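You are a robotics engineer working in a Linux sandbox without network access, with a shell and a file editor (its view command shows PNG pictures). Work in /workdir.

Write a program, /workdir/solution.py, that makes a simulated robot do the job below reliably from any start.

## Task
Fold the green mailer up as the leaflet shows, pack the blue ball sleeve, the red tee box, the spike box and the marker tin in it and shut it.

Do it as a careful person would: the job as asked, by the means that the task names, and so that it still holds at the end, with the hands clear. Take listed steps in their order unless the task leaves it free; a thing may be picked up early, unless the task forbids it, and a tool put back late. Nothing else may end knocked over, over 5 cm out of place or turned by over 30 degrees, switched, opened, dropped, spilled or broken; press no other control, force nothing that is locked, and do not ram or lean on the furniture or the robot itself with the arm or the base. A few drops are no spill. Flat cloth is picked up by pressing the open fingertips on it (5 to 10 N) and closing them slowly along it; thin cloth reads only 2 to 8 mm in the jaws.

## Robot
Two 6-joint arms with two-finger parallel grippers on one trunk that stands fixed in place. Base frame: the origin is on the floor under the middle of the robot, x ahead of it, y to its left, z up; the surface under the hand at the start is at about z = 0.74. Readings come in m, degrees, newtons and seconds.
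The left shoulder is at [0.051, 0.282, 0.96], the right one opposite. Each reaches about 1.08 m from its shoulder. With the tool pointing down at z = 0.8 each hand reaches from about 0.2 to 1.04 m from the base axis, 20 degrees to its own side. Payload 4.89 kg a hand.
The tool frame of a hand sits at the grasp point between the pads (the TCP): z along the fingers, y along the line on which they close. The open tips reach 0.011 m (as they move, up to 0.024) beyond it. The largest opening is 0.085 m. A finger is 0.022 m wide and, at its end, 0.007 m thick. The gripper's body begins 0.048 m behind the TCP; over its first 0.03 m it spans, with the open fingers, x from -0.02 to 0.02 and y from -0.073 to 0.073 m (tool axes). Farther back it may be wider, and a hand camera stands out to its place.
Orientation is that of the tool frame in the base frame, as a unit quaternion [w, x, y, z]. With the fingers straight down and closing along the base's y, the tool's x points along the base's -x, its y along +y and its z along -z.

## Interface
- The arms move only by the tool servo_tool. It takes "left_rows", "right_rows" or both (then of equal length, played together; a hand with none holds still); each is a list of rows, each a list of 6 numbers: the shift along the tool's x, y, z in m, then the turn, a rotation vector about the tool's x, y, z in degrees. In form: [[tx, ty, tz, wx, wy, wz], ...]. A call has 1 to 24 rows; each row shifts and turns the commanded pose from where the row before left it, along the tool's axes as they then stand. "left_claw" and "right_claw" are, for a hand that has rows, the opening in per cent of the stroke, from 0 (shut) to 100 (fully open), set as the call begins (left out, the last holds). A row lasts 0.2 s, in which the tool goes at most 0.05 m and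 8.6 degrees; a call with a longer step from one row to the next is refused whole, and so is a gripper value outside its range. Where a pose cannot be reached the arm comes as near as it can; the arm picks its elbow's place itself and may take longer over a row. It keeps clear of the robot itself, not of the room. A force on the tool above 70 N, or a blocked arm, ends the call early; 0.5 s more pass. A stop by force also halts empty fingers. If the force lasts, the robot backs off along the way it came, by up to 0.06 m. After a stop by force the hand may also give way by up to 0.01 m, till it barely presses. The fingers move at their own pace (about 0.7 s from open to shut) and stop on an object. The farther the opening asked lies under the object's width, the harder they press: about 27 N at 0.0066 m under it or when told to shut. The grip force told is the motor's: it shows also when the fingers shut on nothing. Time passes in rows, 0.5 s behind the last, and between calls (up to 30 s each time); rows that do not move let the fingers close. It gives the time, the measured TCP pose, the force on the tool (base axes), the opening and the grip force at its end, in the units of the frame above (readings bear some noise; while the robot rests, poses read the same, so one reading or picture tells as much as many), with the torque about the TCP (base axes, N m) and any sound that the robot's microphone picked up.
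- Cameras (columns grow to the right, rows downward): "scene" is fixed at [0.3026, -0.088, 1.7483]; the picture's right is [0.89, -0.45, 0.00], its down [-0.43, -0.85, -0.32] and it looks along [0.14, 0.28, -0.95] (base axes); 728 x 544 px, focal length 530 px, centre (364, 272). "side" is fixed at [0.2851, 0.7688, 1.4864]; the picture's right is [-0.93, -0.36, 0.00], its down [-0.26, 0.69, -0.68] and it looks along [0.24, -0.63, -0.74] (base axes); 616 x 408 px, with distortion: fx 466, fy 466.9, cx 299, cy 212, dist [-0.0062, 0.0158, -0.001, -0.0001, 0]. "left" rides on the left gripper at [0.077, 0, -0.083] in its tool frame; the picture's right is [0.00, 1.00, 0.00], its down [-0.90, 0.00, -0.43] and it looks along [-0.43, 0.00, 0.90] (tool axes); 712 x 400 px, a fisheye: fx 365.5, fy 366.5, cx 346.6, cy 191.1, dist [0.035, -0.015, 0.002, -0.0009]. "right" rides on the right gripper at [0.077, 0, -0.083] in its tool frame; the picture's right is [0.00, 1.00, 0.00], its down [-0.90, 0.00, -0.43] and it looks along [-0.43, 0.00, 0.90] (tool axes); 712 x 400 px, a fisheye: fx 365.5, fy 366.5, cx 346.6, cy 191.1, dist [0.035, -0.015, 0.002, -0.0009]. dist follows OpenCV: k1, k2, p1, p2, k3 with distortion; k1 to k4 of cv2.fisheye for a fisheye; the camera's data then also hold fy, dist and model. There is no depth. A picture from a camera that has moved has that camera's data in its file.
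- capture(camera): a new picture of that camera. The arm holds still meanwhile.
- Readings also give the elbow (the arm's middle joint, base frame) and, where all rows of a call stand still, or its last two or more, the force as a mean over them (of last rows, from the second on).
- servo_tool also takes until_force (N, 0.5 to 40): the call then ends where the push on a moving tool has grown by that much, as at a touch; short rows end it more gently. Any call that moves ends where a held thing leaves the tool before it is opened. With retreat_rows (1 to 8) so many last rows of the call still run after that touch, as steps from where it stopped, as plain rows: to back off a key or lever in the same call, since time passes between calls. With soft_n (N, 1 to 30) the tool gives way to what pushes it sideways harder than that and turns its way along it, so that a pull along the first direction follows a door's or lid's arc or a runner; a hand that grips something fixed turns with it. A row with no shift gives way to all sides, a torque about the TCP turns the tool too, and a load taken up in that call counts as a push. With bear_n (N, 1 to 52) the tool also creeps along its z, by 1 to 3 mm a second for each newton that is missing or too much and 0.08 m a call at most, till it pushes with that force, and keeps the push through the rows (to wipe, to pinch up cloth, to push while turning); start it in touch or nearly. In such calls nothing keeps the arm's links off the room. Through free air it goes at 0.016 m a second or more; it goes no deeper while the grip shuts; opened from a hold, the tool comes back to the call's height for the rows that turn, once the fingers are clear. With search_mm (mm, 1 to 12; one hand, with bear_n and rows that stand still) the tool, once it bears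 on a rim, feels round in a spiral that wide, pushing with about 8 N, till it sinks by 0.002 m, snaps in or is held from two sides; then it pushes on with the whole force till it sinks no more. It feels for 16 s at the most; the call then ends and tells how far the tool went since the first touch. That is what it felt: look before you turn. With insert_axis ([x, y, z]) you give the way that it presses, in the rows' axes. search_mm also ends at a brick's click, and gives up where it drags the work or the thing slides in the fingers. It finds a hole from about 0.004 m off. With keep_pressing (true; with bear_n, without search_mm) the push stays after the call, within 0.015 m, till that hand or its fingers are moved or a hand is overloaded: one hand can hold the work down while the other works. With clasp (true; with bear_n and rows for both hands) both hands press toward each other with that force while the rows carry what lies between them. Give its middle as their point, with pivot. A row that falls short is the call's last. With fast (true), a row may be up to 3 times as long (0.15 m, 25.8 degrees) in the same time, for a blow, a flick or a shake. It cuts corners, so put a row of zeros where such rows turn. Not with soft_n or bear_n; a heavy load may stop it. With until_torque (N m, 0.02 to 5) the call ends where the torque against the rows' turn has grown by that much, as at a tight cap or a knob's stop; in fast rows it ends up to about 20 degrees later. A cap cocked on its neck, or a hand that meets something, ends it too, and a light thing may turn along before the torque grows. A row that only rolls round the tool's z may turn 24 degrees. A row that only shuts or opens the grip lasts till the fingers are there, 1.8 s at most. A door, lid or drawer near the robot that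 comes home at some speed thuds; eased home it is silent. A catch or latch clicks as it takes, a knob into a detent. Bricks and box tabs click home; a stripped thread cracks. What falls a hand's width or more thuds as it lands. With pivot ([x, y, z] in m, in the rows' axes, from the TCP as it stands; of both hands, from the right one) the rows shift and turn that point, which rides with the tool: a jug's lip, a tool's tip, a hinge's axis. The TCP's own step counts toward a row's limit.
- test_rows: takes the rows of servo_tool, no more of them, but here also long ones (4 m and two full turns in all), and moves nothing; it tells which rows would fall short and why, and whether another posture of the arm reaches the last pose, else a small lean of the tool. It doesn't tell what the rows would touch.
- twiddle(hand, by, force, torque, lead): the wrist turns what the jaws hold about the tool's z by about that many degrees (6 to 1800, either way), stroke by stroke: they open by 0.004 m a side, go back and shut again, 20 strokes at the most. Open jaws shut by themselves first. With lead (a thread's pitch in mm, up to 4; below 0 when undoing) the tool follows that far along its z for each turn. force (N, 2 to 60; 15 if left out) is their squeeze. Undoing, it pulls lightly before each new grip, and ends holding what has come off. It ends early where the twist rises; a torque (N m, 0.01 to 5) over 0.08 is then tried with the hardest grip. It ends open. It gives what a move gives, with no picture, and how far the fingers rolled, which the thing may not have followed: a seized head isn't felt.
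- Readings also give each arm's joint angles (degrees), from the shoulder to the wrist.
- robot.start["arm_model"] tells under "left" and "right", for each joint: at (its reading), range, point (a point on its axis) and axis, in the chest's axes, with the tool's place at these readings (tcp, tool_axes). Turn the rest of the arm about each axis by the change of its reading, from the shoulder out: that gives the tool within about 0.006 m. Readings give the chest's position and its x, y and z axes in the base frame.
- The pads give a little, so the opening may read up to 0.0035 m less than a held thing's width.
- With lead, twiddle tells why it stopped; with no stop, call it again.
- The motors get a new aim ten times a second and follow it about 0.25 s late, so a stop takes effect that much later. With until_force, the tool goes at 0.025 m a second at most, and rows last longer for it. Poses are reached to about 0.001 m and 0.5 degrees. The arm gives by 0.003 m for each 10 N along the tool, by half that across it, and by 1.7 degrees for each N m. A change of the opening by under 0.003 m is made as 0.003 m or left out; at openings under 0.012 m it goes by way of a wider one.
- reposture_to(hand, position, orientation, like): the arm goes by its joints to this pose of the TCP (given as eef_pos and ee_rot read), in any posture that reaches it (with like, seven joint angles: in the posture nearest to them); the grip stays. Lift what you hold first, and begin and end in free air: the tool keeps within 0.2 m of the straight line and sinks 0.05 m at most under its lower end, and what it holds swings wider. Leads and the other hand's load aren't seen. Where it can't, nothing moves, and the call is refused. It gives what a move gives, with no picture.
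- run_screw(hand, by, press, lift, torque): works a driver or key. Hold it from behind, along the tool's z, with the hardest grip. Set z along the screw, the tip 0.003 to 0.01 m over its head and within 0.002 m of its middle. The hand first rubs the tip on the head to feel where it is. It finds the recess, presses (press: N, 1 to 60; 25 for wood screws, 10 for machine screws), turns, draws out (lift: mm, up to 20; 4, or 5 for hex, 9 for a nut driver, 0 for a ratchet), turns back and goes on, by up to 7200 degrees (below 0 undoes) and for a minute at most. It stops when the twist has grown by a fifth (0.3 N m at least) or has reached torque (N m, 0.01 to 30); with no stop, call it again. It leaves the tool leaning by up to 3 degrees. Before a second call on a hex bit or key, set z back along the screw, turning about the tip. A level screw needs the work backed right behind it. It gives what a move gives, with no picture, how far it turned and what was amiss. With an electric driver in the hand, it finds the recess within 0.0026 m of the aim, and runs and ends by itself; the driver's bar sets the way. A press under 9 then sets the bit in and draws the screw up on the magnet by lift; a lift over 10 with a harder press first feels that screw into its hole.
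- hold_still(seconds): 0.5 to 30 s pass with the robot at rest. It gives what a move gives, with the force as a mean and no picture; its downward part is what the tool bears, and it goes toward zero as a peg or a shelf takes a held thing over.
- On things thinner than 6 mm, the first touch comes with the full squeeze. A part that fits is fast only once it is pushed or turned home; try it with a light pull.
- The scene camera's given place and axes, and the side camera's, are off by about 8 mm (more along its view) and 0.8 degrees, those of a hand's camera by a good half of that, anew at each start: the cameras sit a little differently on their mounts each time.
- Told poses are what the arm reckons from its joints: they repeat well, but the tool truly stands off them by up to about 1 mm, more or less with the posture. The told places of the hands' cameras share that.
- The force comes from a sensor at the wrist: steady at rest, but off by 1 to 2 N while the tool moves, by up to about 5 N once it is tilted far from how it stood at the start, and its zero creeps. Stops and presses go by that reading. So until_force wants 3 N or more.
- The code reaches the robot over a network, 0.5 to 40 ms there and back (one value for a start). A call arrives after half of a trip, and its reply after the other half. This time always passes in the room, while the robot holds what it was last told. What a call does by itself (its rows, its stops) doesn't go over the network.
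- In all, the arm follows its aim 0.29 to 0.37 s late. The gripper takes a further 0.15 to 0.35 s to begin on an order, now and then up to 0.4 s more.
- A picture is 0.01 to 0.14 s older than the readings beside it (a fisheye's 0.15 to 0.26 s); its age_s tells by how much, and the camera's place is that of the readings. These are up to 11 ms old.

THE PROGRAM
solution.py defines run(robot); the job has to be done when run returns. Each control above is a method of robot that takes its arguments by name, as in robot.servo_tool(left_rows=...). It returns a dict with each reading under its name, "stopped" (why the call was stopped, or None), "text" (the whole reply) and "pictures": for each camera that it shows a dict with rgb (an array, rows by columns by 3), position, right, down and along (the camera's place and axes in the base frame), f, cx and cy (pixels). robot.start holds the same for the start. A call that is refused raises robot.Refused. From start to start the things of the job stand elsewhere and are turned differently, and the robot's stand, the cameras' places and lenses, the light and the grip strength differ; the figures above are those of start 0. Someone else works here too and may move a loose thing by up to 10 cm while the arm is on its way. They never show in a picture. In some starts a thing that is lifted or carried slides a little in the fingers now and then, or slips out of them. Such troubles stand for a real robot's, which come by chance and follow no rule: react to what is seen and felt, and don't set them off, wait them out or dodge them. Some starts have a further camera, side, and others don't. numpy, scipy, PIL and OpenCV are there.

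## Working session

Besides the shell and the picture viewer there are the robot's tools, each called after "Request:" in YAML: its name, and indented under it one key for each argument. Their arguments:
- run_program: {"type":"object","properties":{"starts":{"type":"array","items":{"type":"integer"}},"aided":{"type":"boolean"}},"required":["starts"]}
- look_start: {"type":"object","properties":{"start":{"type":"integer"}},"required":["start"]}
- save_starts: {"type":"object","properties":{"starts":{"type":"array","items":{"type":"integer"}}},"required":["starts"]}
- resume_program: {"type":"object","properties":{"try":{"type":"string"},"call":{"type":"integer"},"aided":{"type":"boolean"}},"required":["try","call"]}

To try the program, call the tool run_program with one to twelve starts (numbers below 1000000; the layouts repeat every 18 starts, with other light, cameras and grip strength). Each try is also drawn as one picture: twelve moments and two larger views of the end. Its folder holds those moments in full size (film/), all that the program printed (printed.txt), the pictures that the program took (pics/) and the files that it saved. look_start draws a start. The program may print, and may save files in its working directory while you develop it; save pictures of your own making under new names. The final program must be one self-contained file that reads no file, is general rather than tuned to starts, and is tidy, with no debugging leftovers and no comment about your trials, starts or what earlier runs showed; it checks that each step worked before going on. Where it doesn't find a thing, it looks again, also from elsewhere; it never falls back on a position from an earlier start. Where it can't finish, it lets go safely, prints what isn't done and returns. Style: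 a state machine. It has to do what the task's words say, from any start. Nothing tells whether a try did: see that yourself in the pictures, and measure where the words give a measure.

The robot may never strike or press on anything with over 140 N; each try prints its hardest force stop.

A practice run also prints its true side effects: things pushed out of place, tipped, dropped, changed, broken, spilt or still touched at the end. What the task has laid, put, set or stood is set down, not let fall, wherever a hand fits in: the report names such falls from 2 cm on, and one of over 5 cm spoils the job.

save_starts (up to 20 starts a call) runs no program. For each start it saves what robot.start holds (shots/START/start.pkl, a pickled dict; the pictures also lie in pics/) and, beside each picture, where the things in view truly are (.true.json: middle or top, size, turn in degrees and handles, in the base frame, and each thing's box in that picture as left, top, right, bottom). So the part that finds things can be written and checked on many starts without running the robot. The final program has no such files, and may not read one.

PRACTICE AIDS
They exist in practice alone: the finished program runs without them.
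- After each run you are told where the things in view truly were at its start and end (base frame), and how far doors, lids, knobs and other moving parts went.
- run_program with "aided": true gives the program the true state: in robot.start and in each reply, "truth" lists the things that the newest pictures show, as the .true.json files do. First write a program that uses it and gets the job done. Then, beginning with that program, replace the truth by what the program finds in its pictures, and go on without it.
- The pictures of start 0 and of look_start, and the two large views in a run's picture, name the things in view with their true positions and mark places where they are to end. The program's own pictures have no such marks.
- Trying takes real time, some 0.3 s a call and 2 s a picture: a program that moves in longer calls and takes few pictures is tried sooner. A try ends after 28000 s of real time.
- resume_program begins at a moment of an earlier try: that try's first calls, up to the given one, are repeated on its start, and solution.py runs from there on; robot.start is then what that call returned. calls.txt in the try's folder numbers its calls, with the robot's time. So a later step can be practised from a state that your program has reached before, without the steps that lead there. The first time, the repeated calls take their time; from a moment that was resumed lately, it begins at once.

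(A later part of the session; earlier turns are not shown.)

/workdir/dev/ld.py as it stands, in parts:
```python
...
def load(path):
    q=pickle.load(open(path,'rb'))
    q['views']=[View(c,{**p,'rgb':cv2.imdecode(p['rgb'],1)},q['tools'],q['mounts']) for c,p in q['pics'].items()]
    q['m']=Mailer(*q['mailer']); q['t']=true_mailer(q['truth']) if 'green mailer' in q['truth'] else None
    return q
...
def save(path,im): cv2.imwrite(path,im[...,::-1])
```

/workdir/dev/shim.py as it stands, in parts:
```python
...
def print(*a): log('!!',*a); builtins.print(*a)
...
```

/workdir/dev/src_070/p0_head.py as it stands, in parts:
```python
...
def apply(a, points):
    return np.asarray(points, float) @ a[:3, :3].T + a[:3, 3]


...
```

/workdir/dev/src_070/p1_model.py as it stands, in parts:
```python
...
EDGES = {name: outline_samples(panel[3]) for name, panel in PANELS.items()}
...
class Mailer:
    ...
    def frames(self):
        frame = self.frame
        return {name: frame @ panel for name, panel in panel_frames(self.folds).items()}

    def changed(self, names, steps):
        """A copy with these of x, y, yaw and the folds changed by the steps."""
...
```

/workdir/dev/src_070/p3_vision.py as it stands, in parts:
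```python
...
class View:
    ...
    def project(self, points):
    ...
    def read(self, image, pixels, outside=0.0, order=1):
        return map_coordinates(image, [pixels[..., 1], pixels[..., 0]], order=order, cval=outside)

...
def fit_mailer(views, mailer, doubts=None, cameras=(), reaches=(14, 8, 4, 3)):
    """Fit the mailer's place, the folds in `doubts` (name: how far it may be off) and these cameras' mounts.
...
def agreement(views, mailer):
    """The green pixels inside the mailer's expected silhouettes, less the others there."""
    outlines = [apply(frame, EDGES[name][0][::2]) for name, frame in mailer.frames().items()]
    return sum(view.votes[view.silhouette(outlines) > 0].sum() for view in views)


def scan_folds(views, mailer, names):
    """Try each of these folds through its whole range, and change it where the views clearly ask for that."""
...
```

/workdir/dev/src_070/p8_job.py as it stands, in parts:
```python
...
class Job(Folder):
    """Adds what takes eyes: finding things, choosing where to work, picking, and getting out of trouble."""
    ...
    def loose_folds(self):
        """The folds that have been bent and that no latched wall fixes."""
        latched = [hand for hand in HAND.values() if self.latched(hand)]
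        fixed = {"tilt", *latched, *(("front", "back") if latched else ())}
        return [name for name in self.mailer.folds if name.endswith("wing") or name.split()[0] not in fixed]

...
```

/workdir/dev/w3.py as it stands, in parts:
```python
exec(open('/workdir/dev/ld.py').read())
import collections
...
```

```bash
cd /workdir; cat src/p5*.py; cat dev/mk.sh dev/shim.py dev/ld.py dev/sub.py; sed -n 1,221p src/p3*.py
```

```text
# ------------------------------------------------------------------ moving the hands

FULL_OPENING = 85.0
FINGER_ROWS = 5  # so many rows pass at a path's first pose while the fingers open or close


def mirrored(side, tool):
    return tool if side == RIGHT else np.diag([-1.0, 1, 1, 1]) @ tool @ np.diag([1.0, -1, 1, 1])


def in_steps(starts, paths, step):
    """Both hands' paths cut into rows of at most `step` mm and 8 degrees: a list of {side: pose}."""
    rows, last = [], {side: starts[side] for side in paths}
    for index in range(max(map(len, paths.values()))):
        goal = {side: path[min(index, len(path) - 1)] for side, path in paths.items()}
        count = int(max(max(np.linalg.norm(goal[side][:3, 3] - last[side][:3, 3]) / step,
                            np.degrees(np.linalg.norm(turn_between(last[side], goal[side]))) / 8)
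                        for side in paths) - 1e-6) + 1
        rows += [{side: blend(last[side], goal[side], k / count) for side in paths} for k in range(1, count + 1)]
        last = goal
    return rows


class Hands:
    """Moves the hands along paths that are given in a frame on the table, each for its own side."""

    def __init__(self, robot):
        self.robot, self.reading = robot, robot.start
        self.frame = np.eye(4)
        self.aims = self.tools()
        self.holds, self.clicks = {LEFT: None, RIGHT: None}, 0

    def tools(self):
        return {side: pose(Rotation.from_quat(np.roll(self.reading[f"{hand}_ee_rot"], -1)).as_matrix(),
                           1000 * np.array(self.reading[f"{hand}_eef_pos"])) for side, hand in HAND.items()}

    def opening(self, side):
        return 1000 * self.reading[f"{HAND[side]}_gripper_width"]

    def force(self, side):
        return self.reading[f"{HAND[side]}_contact_force"] @ self.frame[:3, :3] * (side, 1, 1)

    def aim(self, side):
        return mirrored(side, inverse(self.frame) @ self.aims[side])

    def tip(self, side):
        tool = mirrored(side, inverse(self.frame) @ self.tools()[side])
        return apply(tool, (0, 0, tip_reach(self.opening(side))))

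    def require(self, condition, trouble):
        if not condition:
            raise Failed(trouble)

    def wait(self, seconds):
        self.reading = self.robot.hold_still(seconds=float(max(seconds, 0.5)))

    def play(self, rows, openings, options):
        """One call of the robot; gives the row in which it stopped short, if it did."""
        arguments = {f"{HAND[side]}_claw": 100 * opening / FULL_OPENING for side, opening in openings.items()}
        for side in rows[0]:
            poses = [self.aims[side]] + [row[side] for row in rows]
            arguments[f"{HAND[side]}_rows"] = [
                [*map(float, (inverse(a) @ b)[:3, 3] / 1000), *map(float, np.degrees(turn_between(a, b)))]
                for a, b in zip(poses, poses[1:])]
        self.reading = self.robot.servo_tool(**arguments, **options)
        self.clicks += self.reading["text"].partition("heard:")[2].count("click")
        if "out of reach" in self.reading["text"]:
            self.aims = {**self.aims, **{side: self.tools()[side] for side in rows[0]}}
            raise OutOfReach("a pose is out of reach")
        if not self.reading["stopped"]:
            self.aims = {**self.aims, **rows[-1]}
            return None
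        self.aims = self.tools()
        row = re.search(r"row (\d+)", self.reading["stopped"])
        return int(row.group(1)) if row else 1

    def follow(self, paths, openings, step=49, rest=0, **options):
        """Follow paths in the base frame; tells whether a touch ended them."""
        if any(abs(opening - self.opening(side)) > 20 and len(paths[side]) > 1 for side, opening in openings.items()):
            paths = {side: path[:1] * FINGER_ROWS + path[1:] for side, path in paths.items()}
        rows = in_steps(self.aims, paths, step)
        rows += rows[-1:] * rest
        for _ in range(20):
            idle = {side: [aim] for side, aim in self.aims.items() if side not in paths and self.holds[side]}
            stop = self.play(rows[:24], openings, options)
            if stop is None:
                rows, openings = rows[24:], {}
                if not rows:
                    return False
                continue
            reason = self.reading["stopped"]
            if "as much as was asked" in reason:
                return True
            # Card that springs off an open finger counts as a held thing leaving the tool.
            self.require("held thing" in reason, reason)
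            for side in paths:
                if self.holds[side] == "grip":
                    self.holds[side] = None
                    raise Failed("the grip slipped")
            if idle:
                self.follow(idle, {})
            rows = in_steps(self.aims, {side: [row[side] for row in rows[stop - 1:]] for side in paths}, step)
        raise Failed("a move keeps stopping")

    def move(self, paths, openings=None, **options):
        return self.follow({side: [self.frame @ mirrored(side, tool) for tool in path] for side, path in paths.items()},
                           openings or {}, **options)

    def go(self, side, path, opening=None, **options):
        return self.move({side: path}, None if opening is None else {side: opening}, **options)

    def settle(self, side, tool, heights):
        """Come down on the pose by these heights, and take out what the free arm stands off its aim."""
        for height in heights:
            self.aims[side] = blend(self.aims[side], self.tools()[side], 0.55)
            self.go(side, [shifted(tool, dz=height)])

    def raised(self, side, height):
        """The hand's pose, moved straight up till its fingertips are at least that high."""
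        return shifted(self.aim(side), dz=max(0, height - self.tip(side)[2]))

    def grip(self, side, tool, width, opening=0.0):
        """Go to the pose while the fingers close on something that should be `width` thick."""
        self.go(side, [tool], opening, rest=4)
        self.require(abs(self.opening(side) - width) < 1.4 + 0.08 * width,
                     f"the fingers closed to {self.opening(side):.1f} mm in place of {width:.0f}")
        self.holds[side] = "grip"

    def release(self, side, opening):
        self.holds[side] = None
        self.go(side, [self.aim(side)], opening, rest=3)

    def press(self, side, point, rotation, opening, force):
        """Come down on the point till the fingertips press with that force."""
        touch = shifted(tip_at(point, rotation, opening), dz=tip_support(rotation, (0, 0, 1), opening))
        self.go(side, [shifted(touch, dz=25), shifted(touch, dz=4)], opening)
        idle, depth = self.force(side)[2], force / 3
        for _ in range(4):
            self.go(side, [shifted(touch, dz=-depth)], step=4, rest=1)
            missing = force - (self.force(side)[2] - idle)
            if missing < 2.5:
                break
            depth += min(missing / 2.8, 4)
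        self.require(-20 < missing < 5, "the fingers met no firm surface where they expected one")


#!/bin/bash
# usage: mk.sh "TRUTH=1; STOP='x'" [extra files]
cd /workdir; o="$1"; shift
cat src/p[0-8]*.py dev/shim.py > solution.py; echo "TRUTH=0; STOP=None; MAXFAIL=99; RESUME=None; DUMP_PUT=0" >> solution.py; echo "$o" >> solution.py
for f in "$@"; do cat $f >> solution.py; done
python3 -m py_compile solution.py


# ================= dev shim =================
import os, pickle, builtins, time, traceback, glob
TN={'back wall':'back','front wall':'front','lid':'lid','tuck flap':'tuck'}
for _h in ('left','right'): TN.update({_h+' lid wing':_h+' wing',_h+' back ear':_h+' back ear',_h+' front ear':_h+' front ear',_h+' outer wall':_h+' outer',_h+' wall top':_h+' rim',_h+' inner wall':_h+' inner'})
PN={SLEEVE.name:'blue ball sleeve',TEES.name:'red tee box',SPIKES.name:'spike box',TIN.name:'marker tin'}
def short(n): return ''.join(w[0].upper() if w in('left','right') else w[:2] for w in n.split())
def true_mailer(tr):
    t=tr['green mailer']; m=Mailer(t['centre'][0]*1000,t['centre'][1]*1000,t['yaw'],{v:tr['green mailer '+k]['now'] for k,v in TN.items() if 'green mailer '+k in tr})
    P=[];Q=[]
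    for k,v in TN.items():
        if 'green mailer '+k in tr and ('wall' in k or k in('lid','tuck flap')) and 'pivot' in tr['green mailer '+k]:
            par,c,_,_=PANELS[v]; P.append((par,c)); Q.append(np.array(tr['green mailer '+k]['pivot'][:2])*1000)
    if P:
        F=panel_frames(m.folds); A=np.array([apply(F[par],[*c,0])[:2] for par,c in P]+[[0,0]]); B=np.array(Q+[[m.x,m.y]])
        ok=np.linalg.norm(apply(m.frame,np.c_[A,0*A[:,0]])[:,:2]-B,axis=1)<2.5
        A,B=A[ok],B[ok]
        if ok.sum()>3:
            a,b=A-A.mean(0),B-B.mean(0); yaw=np.degrees(np.arctan2((a[:,0]*b[:,1]-a[:,1]*b[:,0]).sum(),(a*b).sum()))
            c=B.mean(0)-turn((0,0,1),yaw)[:2,:2]@A.mean(0); m=Mailer(c[0],c[1],m.yaw+np.clip(wrapped(yaw-m.yaw),-.5,.5),m.folds)
    return m
def log(*a):
    with open('log.txt','a') as f: builtins.print(*a,file=f)
def print(*a): log('!!',*a); builtins.print(*a)
def V(x): return '(%s)'%' '.join('%.1f'%v for v in x)
class Counting:
    def __init__(s,robot,n=0): s.r,s.n,s.start,s.Refused,s.truth=robot,n,robot.start,robot.Refused,{}; s.note(robot.start)
    def note(s,r): s.now={t['name']:t for t in r.get('truth',[])}; s.truth.update(s.now)
    def __getattr__(s,k):
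        def f(**kw):
            r=getattr(s.r,k)(**kw); s.n+=1; s.note(r); return r
        return f
class Dev(Job):
    last={}; nv=0; state=''; expected=None
    def line(s,tag,sides):
        r=s.robot; o=[]
        for k,v in TN.items():
            t=r.now.get('green mailer '+k)
            if t and abs(t['now']-s.last.get(v,0))>=2: o.append('%s=%.0f'%(short(v),t['now'])); s.last[v]=t['now']
        t=r.now.get('green mailer')
        if t:
            p=apply(inverse(s.frame),np.array(t['centre'])*1000); q='| %.0f %.0f %.0f y%.0f t%s'%(*p,wrapped(t['yaw']-np.degrees(np.arctan2(s.frame[1,0],s.frame[0,0]))),t.get('tilt'))
            o.append(q)
        x=[l[:170] for l in s.reading['text'].split('\n') if not l.startswith(('t:','left_','right_','chest','left joints','right joints','stops so'))]
        x=['(%s%.0f)'%(HAND[h][0],np.linalg.norm(s.force(h))) for h in HAND if h not in sides and np.linalg.norm(s.force(h))>2.5]+x
        log('#%d t%.0f'%(r.n,s.reading['t']),tag,*['%s%s F%s w%.1f'%(HAND[h][0].upper(),V(s.tip(h)),V(s.force(h)),s.opening(h)) for h in sides],*o,*x)
    def caller(s):
        return '.'.join([f.name for f in traceback.extract_stack() if f.name not in('caller','play','follow','move','go','<lambda>','wait','line')][-1:])
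    def play(s,rows,openings,options):
        try: return super().play(rows,openings,options)
        finally: s.line(s.caller(),list(rows[0]))
    def views(s,cameras=CAMERAS):
        vs=super().views(cameras); s.nv+=1; os.makedirs('d',exist_ok=True)
        pickle.dump(dict(state=s.state,call=s.robot.n,pics={v.camera:{**v.lens,'rgb':cv2.imencode('.png',v.lens['rgb'])[1]} for v in vs},tools=s.tools(),truth=dict(s.robot.truth),mounts=dict(s.mounts),
            mailer=(s.mailer.x,s.mailer.y,s.mailer.yaw,dict(s.mailer.folds)),expected=s.expected,holds=dict(s.holds)),open('d/%03d.pkl'%s.nv,'wb'))
        s.expected=None
        return vs
    def report(s,tag):
        if 'green mailer' not in s.robot.truth: log('  ',tag,'v%d'%s.nv,'%.0f %.0f %.1f'%(s.mailer.x,s.mailer.y,s.mailer.yaw),getattr(s,'seen',''),*['%s=%.0f'%(short(k),v) for k,v in s.mailer.folds.items()]); return
        t=true_mailer(s.robot.truth); m=s.mailer; d=apply(inverse(t.frame),[m.x,m.y,740])
        log('  ',tag,'v%d'%s.nv,'err',V([d[0],d[1],wrapped(m.yaw-t.yaw)]),getattr(s,'seen',''),*['%s=%.0f/%.0f'%(short(k),m.folds.get(k,0),v) for k,v in t.folds.items() if abs(v-m.folds.get(k,0))>5])
        if TRUTH:
            s.mailer=Mailer(t.x,t.y,t.yaw,{k:t.folds.get(k,0) for k in m.folds}); s.frame=s.mailer.frame
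    def sight(s,*a):
        r=super().sight(*a); s.seen='seen %.2f'%r[1]; return r
    def look(s,expected=None):
        s.expected=expected or {}
        try: super().look(expected)
        finally: s.report('LOOK')
    def chart(s,view):
        s.report('CHART'); super().chart(view); log('   mounts',{k:V(v) for k,v in s.mounts.items()},[(p.name,round(p.x),round(p.y),round(p.yaw),p.base) for p in [s.board,*s.places.values()]])
        np.savez_compressed('table.npz',inside=s.table.inside.astype(np.float16),room=s.table.room.astype(np.float16))
    def carry(s,goal): log('   CARRY to %.0f %.0f %.0f far %d'%(goal.x,goal.y,goal.yaw,s.far_hand)); super().carry(goal)
    def prize_line(s,tag,p):
        t=s.robot.truth.get(PN[p.name])
        if t: log('  ',tag,p.name,V(apply(inverse(s.frame),np.array(t['centre'])*1000)),'yaw',round(wrapped(t['yaw']-s.mailer.yaw,180)),'tilt',t.get('tilt'))
    def pick(s,p):
        super().pick(p); q=s.places[p.name]; log('   PICKED',p.name,V(apply(inverse(s.frame),(q.x,q.y,740))),round(wrapped(q.yaw-s.mailer.yaw,180)),q.base); s.prize_line('TRUE',p)
    def shows(s,p):
        r=super().shows(p); s.prize_line('PUT',p); return r
    def push_sleeve(s):
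        super().push_sleeve(); s.prize_line('NUDGED',SLEEVE)
    def push_spikes(s):
        super().push_spikes(); s.prize_line('NUDGED',SLEEVE); s.prize_line('NUDGED',SPIKES)
    def save(s):
        pickle.dump(dict(n=s.robot.n,truth=s.robot.truth,aims=s.aims,holds=s.holds,frame=s.frame,mounts=s.mounts,made=s.made,roomy=s.roomy,far=s.far_hand,nv=s.nv,mailer=vars(s.mailer),
            places={k:vars(v) for k,v in s.places.items()},board=s.board and vars(s.board)),open('s%04d.pkl'%s.robot.n,'wb'))
    def load(s,d,n):
        q=pickle.load(open('%s/s%04d.pkl'%(d,n),'rb')); s.robot.n=n; s.robot.truth={**q['truth'],**s.robot.truth}
        s.aims,s.holds,s.frame,s.mounts,s.made,s.far_hand,s.nv=(q[k] for k in('aims','holds','frame','mounts','made','far','nv'))
        s.roomy=q.get('roomy',set(STATES)); s.mailer=Mailer(**q['mailer']); s.places={k:Thing(**v) for k,v in q['places'].items()}; s.board=Thing(**q['board'])
        z=np.load(d+'/table.npz'); s.table=Table.__new__(Table); s.table.inside,s.table.room=z['inside'].astype(float),z['room'].astype(float)
        np.savez_compressed('table.npz',**z)
class Quit(BaseException): pass
def run(robot):
    job=Dev(Counting(robot)); fails=[0]
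    if RESUME: job.load(glob.glob('/workdir/runs/%s'%RESUME[0])[0],RESUME[1])
    room=job.make_room
    def make_room(name):
        job.state=name; log('=====',name,'#%d'%job.robot.n,'t%.0f'%job.reading['t']); job.save()
        if name==STOP or fails[0]>=MAXFAIL: raise Quit
        room(name)
    job.make_room=make_room
    rec=job.recover
    def recover(n): fails[0]+=1; log('===== RECOVER',n); rec(n)
    job.recover=recover
    try:
        if 'HOOK' in globals(): HOOK(job)
        work(job)
    except Quit: pass
    except Exception: log(traceback.format_exc()); raise
    log('END t%.0f'%job.reading['t'])
import glob,pickle,json
exec(''.join(open(f).read() for f in sorted(glob.glob('/workdir/src/p[0-8]*.py'))))
exec(open('/workdir/dev/shim.py').read().split('def log(')[0])
def load(path):
    q=pickle.load(open(path,'rb'))
    q['views']=[View(c,{**p,'rgb':cv2.imdecode(p['rgb'],1)},q['tools'],q['mounts']) for c,p in q['pics'].items()]
    q['m']=Mailer(*q['mailer']); q['t']=true_mailer(q['truth']) if 'green mailer' in q['truth'] else None
    return q
def plan(v,frame,u0,u1,v0,v1,z,cell=.25):
    g=np.stack(np.meshgrid(np.arange(u0,u1,cell),np.arange(v1,v0,-cell),z),-1)[:,:,0]
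    return np.clip(plan_view(v,apply(frame,g))[0],0,255).astype(np.uint8)
def save(path,im): cv2.imwrite(path,im[...,::-1])
def sub(f,a,b):
    f='/workdir/src/'+[x for x in __import__('os').listdir('/workdir/src') if x.startswith(f)][0] if len(f)==2 else f
    s=open(f).read(); assert s.count(a)==1,(f,a,s.count(a)); open(f,'w').write(s.replace(a,b))
def between(f,a,b,new):
    f='/workdir/src/'+[x for x in __import__('os').listdir('/workdir/src') if x.startswith(f)][0] if len(f)==2 else f
    s=open(f).read(); assert s.count(a)==1,(f,a,s.count(a)); i=s.index(a); j=s.index(b,i+1); open(f,'w').write(s[:i]+new+s[j:])
# ------------------------------------------------------------------ pictures

class View:
    """One picture, with its camera's model and the parts of it that the robot hides."""

    def __init__(self, camera, picture, tools, mounts):
        self.camera, self.lens, self.mounts = camera, picture, mounts
        self.told = pose(np.array([picture[axis] for axis in ("right", "down", "along")]).T,
                         1000 * np.array(picture["position"]))
        self.shape = picture["rgb"].shape[:2]
        self.rgb = self.balanced(picture["rgb"].astype(np.float32))
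        red, green, blue = cv2.split(self.rgb)
        self.green = np.maximum(0, np.minimum(green - 0.6 * red - 0.4 * blue, green - red))
        self.hidden = self.robot_mask(tools)
        self.votes = (np.clip(self.green / 8, 0, 1.5) - 1) * (self.hidden == 0)

    @staticmethod
    def balanced(rgb):
        """The picture scaled so that the pale table is grey at 200."""
        pixels = rgb[::4, ::4].reshape(-1, 3)
        pale = pixels[pixels.min(1) > 0.72 * pixels.max(1)]
        pale = pale[pale.sum(1) >= 0.75 * np.percentile(pale.sum(1), 95)] if len(pale) > 200 else pixels
        return rgb * (200 / np.maximum(np.median(pale, 0), 30)).astype(np.float32)

    @property
    def frame(self):
        fix = self.mounts.get(self.camera, np.zeros(6))
        return self.told @ pose(cv2.Rodrigues(np.radians(fix[3:]))[0], fix[:3])

    def project(self, points):
        x, y, z = np.moveaxis(apply(inverse(self.frame), points), -1, 0)
        model, k = self.lens.get("model"), self.lens.get("dist")
        if model == "fisheye":
            radius = np.hypot(x, y) + 1e-9
            angle = np.minimum(np.arctan2(radius, z), 1.6)
            scale = angle * np.polyval([*k[::-1], 1], angle ** 2) / radius
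            a, b = x * scale, y * scale
        else:
            a, b = (np.clip(c / np.maximum(z, 1), -2, 2) for c in (x, y))
            if k is not None:
                square = a * a + b * b
                gain = np.polyval([k[4], k[1], k[0], 1], np.minimum(square, 1.5))
                a, b = (a * gain + 2 * k[2] * a * b + k[3] * (square + 2 * a * a),
                        b * gain + 2 * k[3] * a * b + k[2] * (square + 2 * b * b))
        return np.stack([self.lens["cx"] + self.lens["f"] * a,
                         self.lens["cy"] + self.lens.get("fy", self.lens["f"]) * b], -1)

    def robot_mask(self, tools):
        mask = np.zeros(self.shape, np.uint8)
        for side, tool in tools.items():
            if self.camera == HAND[side]:
                dark = cv2.morphologyEx((self.rgb.max(2) < 62).astype(np.uint8), cv2.MORPH_OPEN, np.ones((5, 5)))
                mask |= cv2.dilate(dark & (self.green < 9), np.ones((15, 15)))
                continue
            centres, radii, _ = arm_shape(side, tool)
            centres, radii = np.vstack([centres, apply(tool, GRIPPER[:, :3])]), np.r_[radii * 1.2, GRIPPER[:, 3]]
            local = apply(inverse(self.frame), centres)
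            for pixel, place, radius in zip(self.project(centres), local, radii):
                if place[2] > radius:
                    size = self.lens["f"] * radius * np.linalg.norm(place) / place[2] ** 2
                    size = size * (place[2] / np.linalg.norm(place)) ** 1.5 if self.camera in HAND.values() else size
                    cv2.circle(mask, (int(pixel[0]), int(pixel[1])), int(size) + 2, 1, -1)
        return mask

    def read(self, image, pixels, outside=0.0, order=1):
        return map_coordinates(image, [pixels[..., 1], pixels[..., 0]], order=order, cval=outside)

    def sees(self, pixels):
        return self.read(self.hidden, pixels, outside=1, order=0) == 0

    def silhouette(self, outlines):
        mask = np.zeros(self.shape, np.uint8)
        for points in outlines:
            cv2.fillPoly(mask, [np.round(self.project(points) * 16).astype(np.int32)], 1, shift=4)
        return mask

    def normals(self, points, tangents, outward):
        """The pixels of points on an edge, and the edge's outward normals in the picture."""
        pixels = self.project(points)
        along = self.project(points + tangents) - pixels
        normals = along[:, ::-1] * (1, -1) / (np.linalg.norm(along, axis=1, keepdims=True) + 1e-9)
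        spread = ((self.project(points + outward) - pixels) * normals).sum(1)
        return pixels, normals * np.sign(spread)[:, None], abs(spread)

    def find_edges(self, image, pixels, normals, reach, least):
        """How far along each normal the image drops to nearly nothing; NaN where it does not."""
        offsets = np.arange(-reach - 4, reach + 4.25, 0.5)
        profile = self.read(image, pixels[:, None] + offsets[:, None] * normals[:, None])
        smooth = cv2.blur(profile, (5, 1))
        inside, outside = smooth[:, 2:-14], smooth[:, 14:-2]
        drop = (inside - outside) * (outside < 0.45 * inside)
        best = (drop * (1 - 0.3 * abs(offsets[8:-8]) / reach)).argmax(1)
        rows = np.arange(len(pixels))
        high, low = inside[rows, best], outside[rows, best]
        window = profile[rows[:, None], best[:, None] + np.arange(2, 15)]
        share = np.clip((window - low[:, None]) / np.maximum(high - low, 1e-3)[:, None], 0.15, 0.85)
        found = offsets[best + 2] - 0.25 + 0.5 * ((share - 0.15) / 0.7).sum(1)
        return np.where(drop[rows, best] > least, found, np.nan)


def solve(residuals, count, priors, scale):
    """One robust Gauss-Newton step for `count` unknowns: (step, its standard errors)."""
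    error = residuals(np.zeros(count))
    jacobian = np.stack([(residuals(0.05 * unit) - error) / 0.05 for unit in np.eye(count)], 1)
    value, weight = priors
    step = np.zeros(count)
    for _ in range(6):
        trust = 1 / (1 + ((error + jacobian @ step) / scale) ** 2) ** 2 / PIXEL_NOISE ** 2
        normal = jacobian.T @ (trust[:, None] * jacobian) + np.diag(weight)
        step = -np.linalg.solve(normal, jacobian.T @ (trust * error) + weight * value)
    return step, np.sqrt(np.diag(np.linalg.inv(normal)))


PIXEL_NOISE = 1.5


# ------------------------------------------------------------------ finding the mailer

def facing_outlines(frames, eye):
    """For each panel, the outline of its face toward the eye, in the panel's own coordinates."""
    return {name: EDGES[name][0] + (0, 0, CARD / 2 * np.sign(apply(inverse(frame), eye)[2]))
            for name, frame in frames.items()}


def match_outline(view, mailer, reach):
    """Pair the mailer's expected outline with green edges: (panels, points, pixels, normals, number sought)."""
    frames = mailer.frames()
    faces = facing_outlines(frames, view.frame[:3, 3])
    placed = {name: apply(frames[name], face) for name, face in faces.items()}
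    mask = view.silhouette(placed.values())
    directions = [np.vstack([EDGES[name][k] @ frames[name][:3, :3].T for name in faces]) for k in (1, 2)]
    points = np.vstack(list(placed.values()))
    pixels, normals, spread = view.normals(points, *directions)
    keep = spread > 0.2 * view.lens["f"] / np.linalg.norm(points - view.frame[:3, 3], axis=1)
    for offset in (-4, 2, 5):
        probe = pixels + offset * normals
        keep &= view.sees(probe) & ((view.read(mask, probe, order=0) > 0) == (offset < 0))
    sought = np.flatnonzero(keep)
    offsets = view.find_edges(view.green, pixels[sought], normals[sought], reach, 9) if len(sought) else np.zeros(0)
    found, offsets = sought[np.isfinite(offsets)], offsets[np.isfinite(offsets)]
    panels = np.repeat(np.arange(len(faces)), [len(face) for face in faces.values()])
    return (panels[found], np.vstack(list(faces.values()))[found],
            pixels[found] + offsets[:, None] * normals[found], normals[found], len(sought))


def fit_mailer(views, mailer, doubts=None, cameras=(), reaches=(14, 8, 4, 3)):
    """Fit the mailer's place, the folds in `doubts` (name: how far it may be off) and these cameras' mounts.

    Gives the mailer, the share of its expected outline that was seen, and the standard errors.
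    """
    doubts = {"x": 100, "y": 100, "yaw": 30, **(doubts or {})}
    names, mounts = list(doubts), views[0].mounts
    sigmas = np.r_[list(doubts.values()), np.tile([6, 6, 8, 0.8, 0.8, 0.8], len(cameras))]
    total = np.r_[np.zeros(len(names)), *[mounts.get(camera, np.zeros(6)) for camera in cameras]]

    def moved(step):
        for index, camera in enumerate(cameras):
            mounts[camera] = (total + step)[len(names) + 6 * index:][:6]
        return mailer.changed(names, total + step)

    def residuals(step):
        frames = np.array(list(moved(step).frames().values()))
        errors = []
        for view, (panels, points, pixels, normals, _) in zip(views, matches):
            placed = np.einsum("nij,nj->ni", frames[panels, :3, :3], points) + frames[panels, :3, 3]
            errors.append(((view.project(placed) - pixels) * normals).sum(1))
        return np.concatenate(errors)

    for reach in reaches:
        matches = [match_outline(view, moved(0), reach) for view in views]
        step, errors = solve(residuals, len(total), (total, 1 / sigmas ** 2), reach / 2)
        total = total + step
    seen = (abs(residuals(0)) < 2).sum() / max(60, sum(match[4] for match in matches))
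    return moved(0), seen, dict(zip(names, errors))


def agreement(views, mailer):
    """The green pixels inside the mailer's expected silhouettes, less the others there."""
    outlines = [apply(frame, EDGES[name][0][::2]) for name, frame in mailer.frames().items()]
    return sum(view.votes[view.silhouette(outlines) > 0].sum() for view in views)


def scan_folds(views, mailer, names):
    """Try each of these folds through its whole range, and change it where the views clearly ask for that."""
    for name in 2 * list(names):
        trials = [mailer.changed([name], [angle - mailer.folds.get(name, 0)]) for angle in range(-50, 171, 10)]
        gains = np.array([agreement(views, trial) for trial in trials]) - agreement(views, mailer)
        if gains.max() > 150:
            mailer = trials[gains.argmax()]
    return mailer


CELL = 4.0
GRID = np.stack(np.meshgrid(np.arange(40, 1300, CELL), np.arange(-760, 960, CELL), TABLE_Z, indexing="ij"), -1)[:, :, 0]


def cells(points):
    """(column, row) in the table's map."""
    return (np.asarray(points)[..., 1::-1] - GRID[0, 0, 1::-1]) / CELL


def search_mailer(view, mailer, turns):
    """The place where the mailer's shadow, cast from the camera and turned by any of `turns`, is greenest."""
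    pixels, eye = view.project(GRID), view.frame[:3, 3]
    score = (np.clip(view.read(view.green, pixels) / 12, 0, 2) - 1) * view.sees(pixels)
    best = (-np.inf, mailer)
    for angle in turns:
        turned = mailer.changed(["yaw"], [angle])
        shadow = np.zeros((181, 181), np.uint8)
        for name, frame in turned.frames().items():
            points = apply(frame, [(u, v, 0) for u, v in PANELS[name][3]])
            points = eye + (points - eye) * (TABLE_Z - eye[2]) / (points[:, 2:] - eye[2])
            cv2.fillPoly(shadow, [np.round(cells(points) - cells([turned.x, turned.y]) + 90).astype(np.int32)], 1)
        template = 2 * shadow.astype(np.float32) - cv2.dilate(shadow, np.ones((9, 9)))
        response = cv2.filter2D(score.astype(np.float32), -1, template, borderType=cv2.BORDER_CONSTANT)
        if response.max() > best[0]:
            x, y, _ = GRID[np.unravel_index(response.argmax(), response.shape)]
            best = (response.max(), Mailer(x, y, wrapped(turned.yaw), turned.folds))
    return best[1]
```

```bash
cd /workdir; sed -n 120,175p runs/075_start205/calls.txt | cut -c1-200; ls runs/075_start205 runs/075_start205/pics | head -120 | tr '\n' ' '
```

```text
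120 177.1 s servo_tool
121 178.5 s servo_tool
122 179.6 s hold_still
123 179.6 s capture
124 179.7 s capture
125 179.7 s capture
126 184.3 s servo_tool
127 185.5 s servo_tool
128 186.5 s hold_still
129 186.6 s capture
130 186.7 s capture
131 186.7 s capture
132 190.1 s servo_tool
133 192.3 s servo_tool
134 193.7 s servo_tool
135 195.7 s servo_tool
136 197.3 s servo_tool
137 198.8 s servo_tool
138 199.8 s hold_still
139 199.8 s capture
140 199.9 s capture
141 200.0 s capture
142 204.1 s servo_tool
143 205.4 s servo_tool
144 206.8 s servo_tool
145 207.8 s servo_tool
146 210.4 s servo_tool
147 215.7 s servo_tool
148 224.2 s hold_still
149 226.0 s servo_tool
150 227.0 s servo_tool
151 229.7 s servo_tool
152 230.7 s hold_still
153 230.7 s capture
154 230.8 s capture
155 230.9 s capture
156 234.3 s servo_tool
157 236.9 s servo_tool
158 237.9 s servo_tool
159 239.5 s servo_tool
160 240.5 s servo_tool
161 242.8 s servo_tool
162 243.7 s servo_tool
163 244.9 s servo_tool
164 245.7 s servo_tool
165 246.9 s servo_tool
166 247.7 s servo_tool
167 248.6 s servo_tool
168 249.6 s hold_still
169 249.6 s capture
170 249.7 s capture
171 249.8 s capture
172 254.2 s servo_tool
173 255.4 s servo_tool
174 256.8 s servo_tool
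175 257.8 s servo_tool
runs/075_start205: calls.txt film film.png pics printed.txt solution.py  runs/075_start205/pics: 000_left.json 000_left.png 000_right.json 000_right.png 000_scene.json 000_scene.png 000_side.json 000_side.png 003_scene.json 003_scene.png 004_left.json 004_left.png 005_right.json 005_right.png 008_scene.json 008_scene.png 009_left.json 009_left.png 010_right.json 010_right.png 013_scene.json 013_scene.png 014_left.json 014_left.png 015_right.json 015_right.png 019_scene.json 019_scene.png 020_left.json 020_left.png 021_right.json 021_right.png 035_scene.json 035_scene.png 036_left.json 036_left.png 037_right.json 037_right.png 041_scene.json 041_scene.png 042_left.json 042_left.png 043_right.json 043_right.png 057_scene.json 057_scene.png 058_left.json 058_left.png 059_right.json 059_right.png 069_scene.json 069_scene.png 070_left.json 070_left.png 071_right.json 071_right.png 107_scene.json 107_scene.png 108_left.json 108_left.png 109_right.json 109_right.png 120_scene.json 120_scene.png 121_left.json 121_left.png 122_right.json 122_right.png 144_scene.json 144_scene.png 145_left.json 145_left.png 146_right.json 146_right.png 150_scene.json 150_scene.png 151_left.json 151_left.png 152_right.json 152_right.png 161_scene.json 161_scene.png 162_left.json 162_left.png 163_right.json 163_right.png 177_scene.json 177_scene.png 178_left.json 178_left.png 179_right.json 179_right.png 194_scene.json 194_scene.png 195_left.json 195_left.png 196_right.json 196_right.png 215_scene.json 215_scene.png 216_left.json 216_left.png 217_right.json 217_right.png 236_scene.json 236_scene.png 237_left.json 237_left.png 238_right.json 238_right.png 257_scene.json 
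```

```bash
cd /workdir; dev/mk.sh "MAXFAIL=1; STOP='square the walls'"; tail -3 solution.py
```

```text
    log('END t%.0f'%job.reading['t'])
TRUTH=0; STOP=None; MAXFAIL=99; RESUME=None; DUMP_PUT=0
MAXFAIL=1; STOP='square the walls'
```

Request:
run_program:
  starts: [205,215]
  aided: true

```text
start 205: the program ran to its end; ended at 207 s after 132 calls; force stops 1, the hardest at 84 N; side effects: none; picture: runs/076_start205/film.png
truly, at the start (base frame, m): green mailer middle [0.51, 0.203, 0.741], turned -98.0 degrees; blue ball sleeve middle [0.462, -0.123, 0.772], turned 2.0 degrees; green mailer inside top [0.514, 0.202, 0.743], turned -98.0 degrees; red tee box middle [0.466, -0.201, 0.76], turned 2.0 degrees; spike box middle [0.424, -0.28, 0.762], turned 2.0 degrees; marker tin middle [0.515, -0.276, 0.759], turned 2.0 degrees; prize goods board middle [0.466, -0.201, 0.744], turned 2.0 degrees; green mailer back wall middle [0.599, 0.189, 0.741], turned to -0.0 degrees (shut 90.0, open 0.0); green mailer left back ear middle [0.616, 0.311, 0.741], turned to 0.0 degrees (shut 90.0, open 0.0); green mailer left outer wall middle [0.53, 0.336, 0.741], turned to -0.0 degrees (shut 90.0, open 0.0); green mailer lid middle [0.686, 0.176, 0.741], turned to -0.0 degrees (shut 90.0, open 0.0); green mailer left lid wing middle [0.703, 0.29, 0.741], turned to 0.0 degrees (shut 90.0, open 0.0); green mailer left wall top middle [0.535, 0.372, 0.741], turned to 0.0 degrees (shut 90.0, open 0.0); green mailer left inner wall middle [0.54, 0.408, 0.741], turned to 0.0 degrees (shut 90.0, open 0.0); green mailer front wall middle [0.421, 0.216, 0.741], turned to 0.0 degrees (shut 90.0, open 0.0); green mailer right back ear middle [0.58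, 0.068, 0.741], turned to 0.0 degrees (shut 90.0, open 0.0)
truly, at the end (base frame, m): green mailer middle [0.52, 0.225, 0.741], turned -106.0 degrees; blue ball sleeve middle [0.462, -0.123, 0.772], turned 2.0 degrees; green mailer inside top [0.523, 0.224, 0.743], turned -106.0 degrees; red tee box middle [0.466, -0.201, 0.76], turned 2.0 degrees; spike box middle [0.424, -0.28, 0.762], turned 2.0 degrees; marker tin middle [0.515, -0.276, 0.759], turned 2.0 degrees; green mailer right lid wing middle [0.577, 0.09, 0.858], turned to 0.2 degrees (shut 90.0, open 0.0); green mailer left lid wing middle [0.641, 0.309, 0.857], turned to 0.1 degrees (shut 90.0, open 0.0); green mailer right front ear middle [0.424, 0.126, 0.773], turned to -12.1 degrees (shut 90.0, open 0.0); green mailer left front ear middle [0.492, 0.36, 0.773], turned to -12.1 degrees (shut 90.0, open 0.0); green mailer left inner wall middle [0.577, 0.425, 0.742], turned to -0.0 degrees (shut 90.0, open 0.0); green mailer right inner wall middle [0.462, 0.026, 0.741], turned to 0.2 degrees (shut 90.0, open 0.0); green mailer right wall top middle [0.472, 0.061, 0.742], turned to -0.2 degrees (shut 90.0, open 0.0); green mailer left wall top middle [0.567, 0.39, 0.742], turned to 1.1 degrees (shut 90.0, open 0.0); green mailer left back ear middle [0.585, 0.309, 0.779], turned to 88.1 degrees (shut 90.0, open 0.0); green mailer right back ear middle [0.552, 0.089, 0.771], turned to -12.3 degrees (shut 90.0, open 0.0)
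truly, parts that move: green mailer back wall turns from 90 (shut) to 0 (open) degrees: -0 at the start, -0 to 148.1 on the way, 75.9 at the end; green mailer left back ear turns from 90 (shut) to 0 (open) degrees: 0 at the start, -12.3 to 150.1 on the way, 88.1 at the end; green mailer left outer wall turns from 90 (shut) to 0 (open) degrees: -0 at the start, -0 to 1.7 on the way, 0 at the end; green mailer lid turns from 90 (shut) to 0 (open) degrees: -0 at the start, -24.2 to 8.6 on the way, -7.7 at the end; green mailer left lid wing turns from 90 (shut) to 0 (open) degrees: 0 at the start, 0 to 0.1 on the way, 0.1 at the end; green mailer left wall top turns from 90 (shut) to 0 (open) degrees: 0 at the start, 0 to 1.1 on the way, 1.1 at the end; green mailer left inner wall turns from 90 (shut) to 0 (open) degrees: 0 at the start, 0 to 0 on the way, -0 at the end; green mailer front wall turns from 90 (shut) to 0 (open) degrees: 0 at the start, 0 to 148.2 on the way, 86.4 at the end
fold the left front ear: stopped in row 11 (left hand): the force on the tool passed its limit at 84 N (the readings are from after the stop); the commanded pose is now the measured one

start 215: the program ran to its end; ended at 276 s after 153 calls; force stops 0; side effects: prize box left inner is still touched; picture: runs/076_start215/film.png
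truly, at the start (base frame, m): green mailer middle [0.514, 0.324, 0.741], turned -105.0 degrees; blue ball sleeve middle [0.526, -0.095, 0.772], turned -111.0 degrees; green mailer inside top [0.518, 0.323, 0.743], turned -105.0 degrees; red tee box middle [0.453, -0.067, 0.76], turned -111.0 degrees; spike box middle [0.398, 0.003, 0.762], turned -111.0 degrees; marker tin middle [0.365, -0.082, 0.759], turned -111.0 degrees; prize goods board middle [0.453, -0.067, 0.744], turned -111.0 degrees; green mailer front wall middle [0.427, 0.347, 0.741], turned to 0.0 degrees (shut 90.0, open 0.0); green mailer left front ear middle [0.46, 0.465, 0.741], turned to -0.0 degrees (shut 90.0, open 0.0); green mailer left outer wall middle [0.548, 0.454, 0.741], turned to -0.0 degrees (shut 90.0, open 0.0); green mailer left wall top middle [0.558, 0.49, 0.741], turned to 0.0 degrees (shut 90.0, open 0.0); green mailer back wall middle [0.601, 0.301, 0.741], turned to -0.0 degrees (shut 90.0, open 0.0); green mailer right lid wing middle [0.658, 0.168, 0.741], turned to 0.0 degrees (shut 90.0, open 0.0); green mailer right front ear middle [0.397, 0.228, 0.741], turned to -0.0 degrees (shut 90.0, open 0.0); green mailer left back ear middle [0.631, 0.42, 0.741], turned to 0.0 degrees (shut 90.0, open 0.0); green mailer right inner wall middle [0.461, 0.123, 0.741], turned to 0.0 degrees (shut 90.0, open 0.0)
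truly, at the end (base frame, m): green mailer middle [0.529, 0.309, 0.742], turned -95.0 degrees; blue ball sleeve middle [0.526, -0.095, 0.772], turned -111.0 degrees; green mailer inside top [0.533, 0.308, 0.743], turned -95.0 degrees; red tee box middle [0.453, -0.067, 0.76], turned -111.0 degrees; spike box middle [0.398, 0.003, 0.762], turned -111.0 degrees; marker tin middle [0.365, -0.082, 0.759], turned -111.0 degrees; green mailer left inner wall middle [0.546, 0.516, 0.741], turned to 0.5 degrees (shut 90.0, open 0.0); green mailer left wall top middle [0.543, 0.48, 0.741], turned to -0.4 degrees (shut 90.0, open 0.0); green mailer left outer wall middle [0.54, 0.443, 0.742], turned to -0.0 degrees (shut 90.0, open 0.0); green mailer left front ear middle [0.496, 0.408, 0.779], turned to 92.1 degrees (shut 90.0, open 0.0); green mailer left back ear middle [0.581, 0.402, 0.78], turned to 89.6 degrees (shut 90.0, open 0.0); green mailer left lid wing middle [0.643, 0.414, 0.853], turned to 0.1 degrees (shut 90.0, open 0.0); green mailer right lid wing middle [0.623, 0.186, 0.853], turned to -0.3 degrees (shut 90.0, open 0.0); green mailer right front ear middle [0.48, 0.217, 0.779], turned to 94.6 degrees (shut 90.0, open 0.0); green mailer right inner wall middle [0.511, 0.102, 0.742], turned to 0.4 degrees (shut 90.0, open 0.0); green mailer right wall top middle [0.514, 0.138, 0.742], turned to -0.4 degrees (shut 90.0, open 0.0)
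truly, parts that move: green mailer front wall turns from 90 (shut) to 0 (open) degrees: 0 at the start, 0 to 148.4 on the way, 74.9 at the end; green mailer left front ear turns from 90 (shut) to 0 (open) degrees: -0 at the start, -27.8 to 156 on the way, 92.1 at the end; green mailer left outer wall turns from 90 (shut) to 0 (open) degrees: -0 at the start, -0.1 to 1.5 on the way, -0 at the end; green mailer left wall top turns from 90 (shut) to 0 (open) degrees: 0 at the start, -0.4 to 0.8 on the way, -0.4 at the end; green mailer back wall turns from 90 (shut) to 0 (open) degrees: -0 at the start, -0 to 147.1 on the way, 70.1 at the end; green mailer right lid wing turns from 90 (shut) to 0 (open) degrees: 0 at the start, -0.8 to 0.2 on the way, -0.3 at the end; green mailer right front ear turns from 90 (shut) to 0 (open) degrees: -0 at the start, -27.8 to 160 on the way, 94.6 at the end; green mailer left back ear turns from 90 (shut) to 0 (open) degrees: 0 at the start, -11.1 to 151.7 on the way, 89.6 at the end
```

```bash
cd /workdir; for s in 205 215; do f=runs/076_start$s/log.txt; grep -n "=====\|LOOK\|CARRY\|!!" $f | cut -c1-200 | tail -22; done
```

```text
1:===== survey #0 t0
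7:===== crease the back #15 t12
9:   LOOK v4 err (-2.3 0.1 -0.1) seen 0.92
18:   CARRY to 504 232 -104 far -1
21:   LOOK v5 err (-2.3 0.1 -0.1) seen 0.92
28:   LOOK v6 err (-1.7 -0.8 0.0) seen 0.95
55:   LOOK v7 err (-1.8 0.3 0.1) seen 0.91
56:===== raise the front wall #75 t93
62:   LOOK v8 err (-2.1 0.1 0.2) seen 0.74 fr=155/88 Lfrea=-1/-12 Rfrea=-39/-12
63:===== raise the back wall #85 t119
80:   LOOK v9 err (-2.4 -0.5 -0.1) seen 0.73 fr=157/86 Lbaea=-11/0 Lfrea=-1/-12 Rfrea=-39/-12
81:===== fold the left back ear #106 t161
87:   LOOK v10 err (-2.2 -0.8 0.0) seen 0.75 fr=162/86 Lfrea=-1/-12 Rfrea=-39/-12
88:===== fold the left front ear #116 t188
91:!! fold the left front ear: stopped in row 11 (left hand): the force on the tool passed its limit at 84 N (the readings are from after the stop); the commanded pose is now the measured one
92:===== RECOVER fold the left front ear
103:   LOOK v11 err (-2.4 -0.2 0.0) seen 0.76 fr=166/86 Lfrea=-0/-12 Rfrea=-37/-12
104:===== fold the left front ear #132 t207
1:===== survey #0 t0
7:===== crease the back #15 t13
14:   LOOK v4 err (-1.1 -1.4 -0.0) seen 0.95
41:   LOOK v5 err (-1.6 0.5 0.0) seen 0.93
42:===== raise the front wall #56 t78
48:   LOOK v6 err (-1.7 0.4 -0.0) seen 0.93
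49:===== raise the back wall #66 t104
67:   LOOK v7 err (-2.0 -0.4 -0.2) seen 0.94 Lbaea=-9/0
68:===== fold the left back ear #88 t148
71:   LOOK v8 err (-2.1 -0.0 -0.1) seen 0.97
74:   CARRY to 523 310 -95 far -1
79:   LOOK v9 err (-1.8 0.3 -0.1) seen 0.93
89:   LOOK v10 err (-1.6 -0.0 -0.3) seen 0.86 Lbaea=99/90
90:===== fold the left front ear #118 t201
96:   LOOK v11 err (-1.7 0.0 -0.3) seen 0.94 Lbaea=99/90
97:===== fold the right back ear #128 t223
108:   LOOK v12 err (-2.9 -0.1 -0.0) seen 0.93 Lbaea=99/90 Rbaea=102/92
109:===== fold the right front ear #143 t254
115:   LOOK v13 err (-2.6 0.6 -0.2) seen 0.93 Lbaea=98/90 Rbaea=103/92
116:===== square the walls #153 t276
```

```bash
cd /workdir; cat > dev/w1.py <<'E'
exec(open('/workdir/dev/ld.py').read())
q=load('runs/076_start205/d/008.pkl')
print(q['expected'],q['holds'],q['m'])
views=q['views']; guess=replace(q['m'],folds={**q['m'].folds,**q['expected']})
j=Job.__new__(Job); j.mailer=q['m']; j.holds=q['holds']
doubts = {**dict.fromkeys(j.loose_folds(), 3), **dict.fromkeys(q['expected'], 12)}
m,_,_=fit_mailer(views,guess,doubts,reaches=(14,8)); print({k:round(v) for k,v in m.folds.items()})
for name in q['expected']:
    print(name,[(a,[int(agreement([v],m.changed([name],[a-m.folds[name]]))-agreement([v],m)) for v in views]) for a in range(-50,171,20)])
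m2=scan_folds(views,m,q['expected']); print({k:round(v) for k,v in m2.folds.items()})
print(fit_mailer(views,m,doubts)[:2]); print(fit_mailer(views,m2,doubts)[:2])
ims=[]
for v in views:
    im=np.clip(v.rgb,0,255).astype(np.uint8).copy()
    im[v.hidden>0]=im[v.hidden>0]//2+np.array([100,0,0],np.uint8)
    for n,f in q['t'].frames().items():
        cv2.polylines(im,[np.round(v.project(apply(f,EDGES[n][0]))).astype(np.int32)],True,(255,255,0),1)
    g=np.repeat(np.clip((v.votes+1)*160,0,255).astype(np.uint8)[...,None],3,2)
    ims.append(np.hstack([cv2.resize(im,(712,400)) if v.camera!='scene' else im[70:470,:712],g[70:470,:712] if v.camera=='scene' else g]))
save('dev/o.png',np.vstack(ims))
E
python3 dev/w1.py
```

```text
{'front': 90, 'left front ear': -28, 'right front ear': -28} {-1: None, 1: 'flap'} Mailer(x=np.float64(509.1339316027821), y=np.float64(231.36808126936805), yaw=np.float64(-103.38038149440312), folds={'tilt': np.float64(0.32277544314375334), 'back': np.float64(29.07597832601364), 'front': np.float64(49.68704080530721)})
{'tilt': 0, 'back': 29, 'front': 85, 'left front ear': 0, 'right front ear': -43}
front [(-50, [-3611, -1769, -164]), (-30, [-4776, -4177, 2]), (-10, [-5409, -5938, 28]), (10, [-5348, -6718, 28]), (30, [-4445, -6305, 17]), (50, [-2894, -4614, 17]), (70, [-901, -1823, 17]), (90, [-37, 122, -13]), (110, [-56, -32, -95]), (130, [-11, 176, -175]), (150, [40, 332, -175]), (170, [31, 371, -175])]
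left front ear [(-50, [-215, -2284, 0]), (-30, [-109, -1464, 0]), (-10, [43, 62, 0]), (10, [0, -223, 0]), (30, [0, -226, 0]), (50, [0, -226, 0]), (70, [0, -227, 0]), (90, [0, -227, 0]), (110, [0, -227, 0]), (130, [0, -227, 0]), (150, [0, -227, 0]), (170, [0, -226, 0])]
right front ear [(-50, [8, -125, -12]), (-30, [-20, 276, 17]), (-10, [36, 618, 17]), (10, [33, 541, -167]), (30, [32, 541, -175]), (50, [32, 544, -175]), (70, [32, 544, -175]), (90, [32, 544, -175]), (110, [32, 544, -175]), (130, [32, 546, -175]), (150, [32, 560, -175]), (170, [32, 613, -175])]
{'tilt': 0, 'back': 29, 'front': 160, 'left front ear': 0, 'right front ear': -43}
(Mailer(x=np.float64(517.8829783499829), y=np.float64(229.57805367945105), yaw=np.float64(-105.38815284797008), folds={'tilt': np.float64(0.32277544314375334), 'back': np.float64(28.577783469710862), 'front': np.float64(87.79906803310338), 'left front ear': np.float64(2.0757940402530037), 'right front ear': np.float64(-36.652942568720945)}), np.float64(0.862934362934363))
(Mailer(x=np.float64(517.764426429815), y=np.float64(229.6983175413079), yaw=np.float64(-105.40886635536997), folds={'tilt': np.float64(0.32277544314375334), 'back': np.float64(28.576012383839142), 'front': np.float64(154.8103814997728), 'left front ear': np.float64(-0.6103065461536692), 'right front ear': np.float64(-39.09857726232318)}), np.float64(0.7373417721518988))
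```

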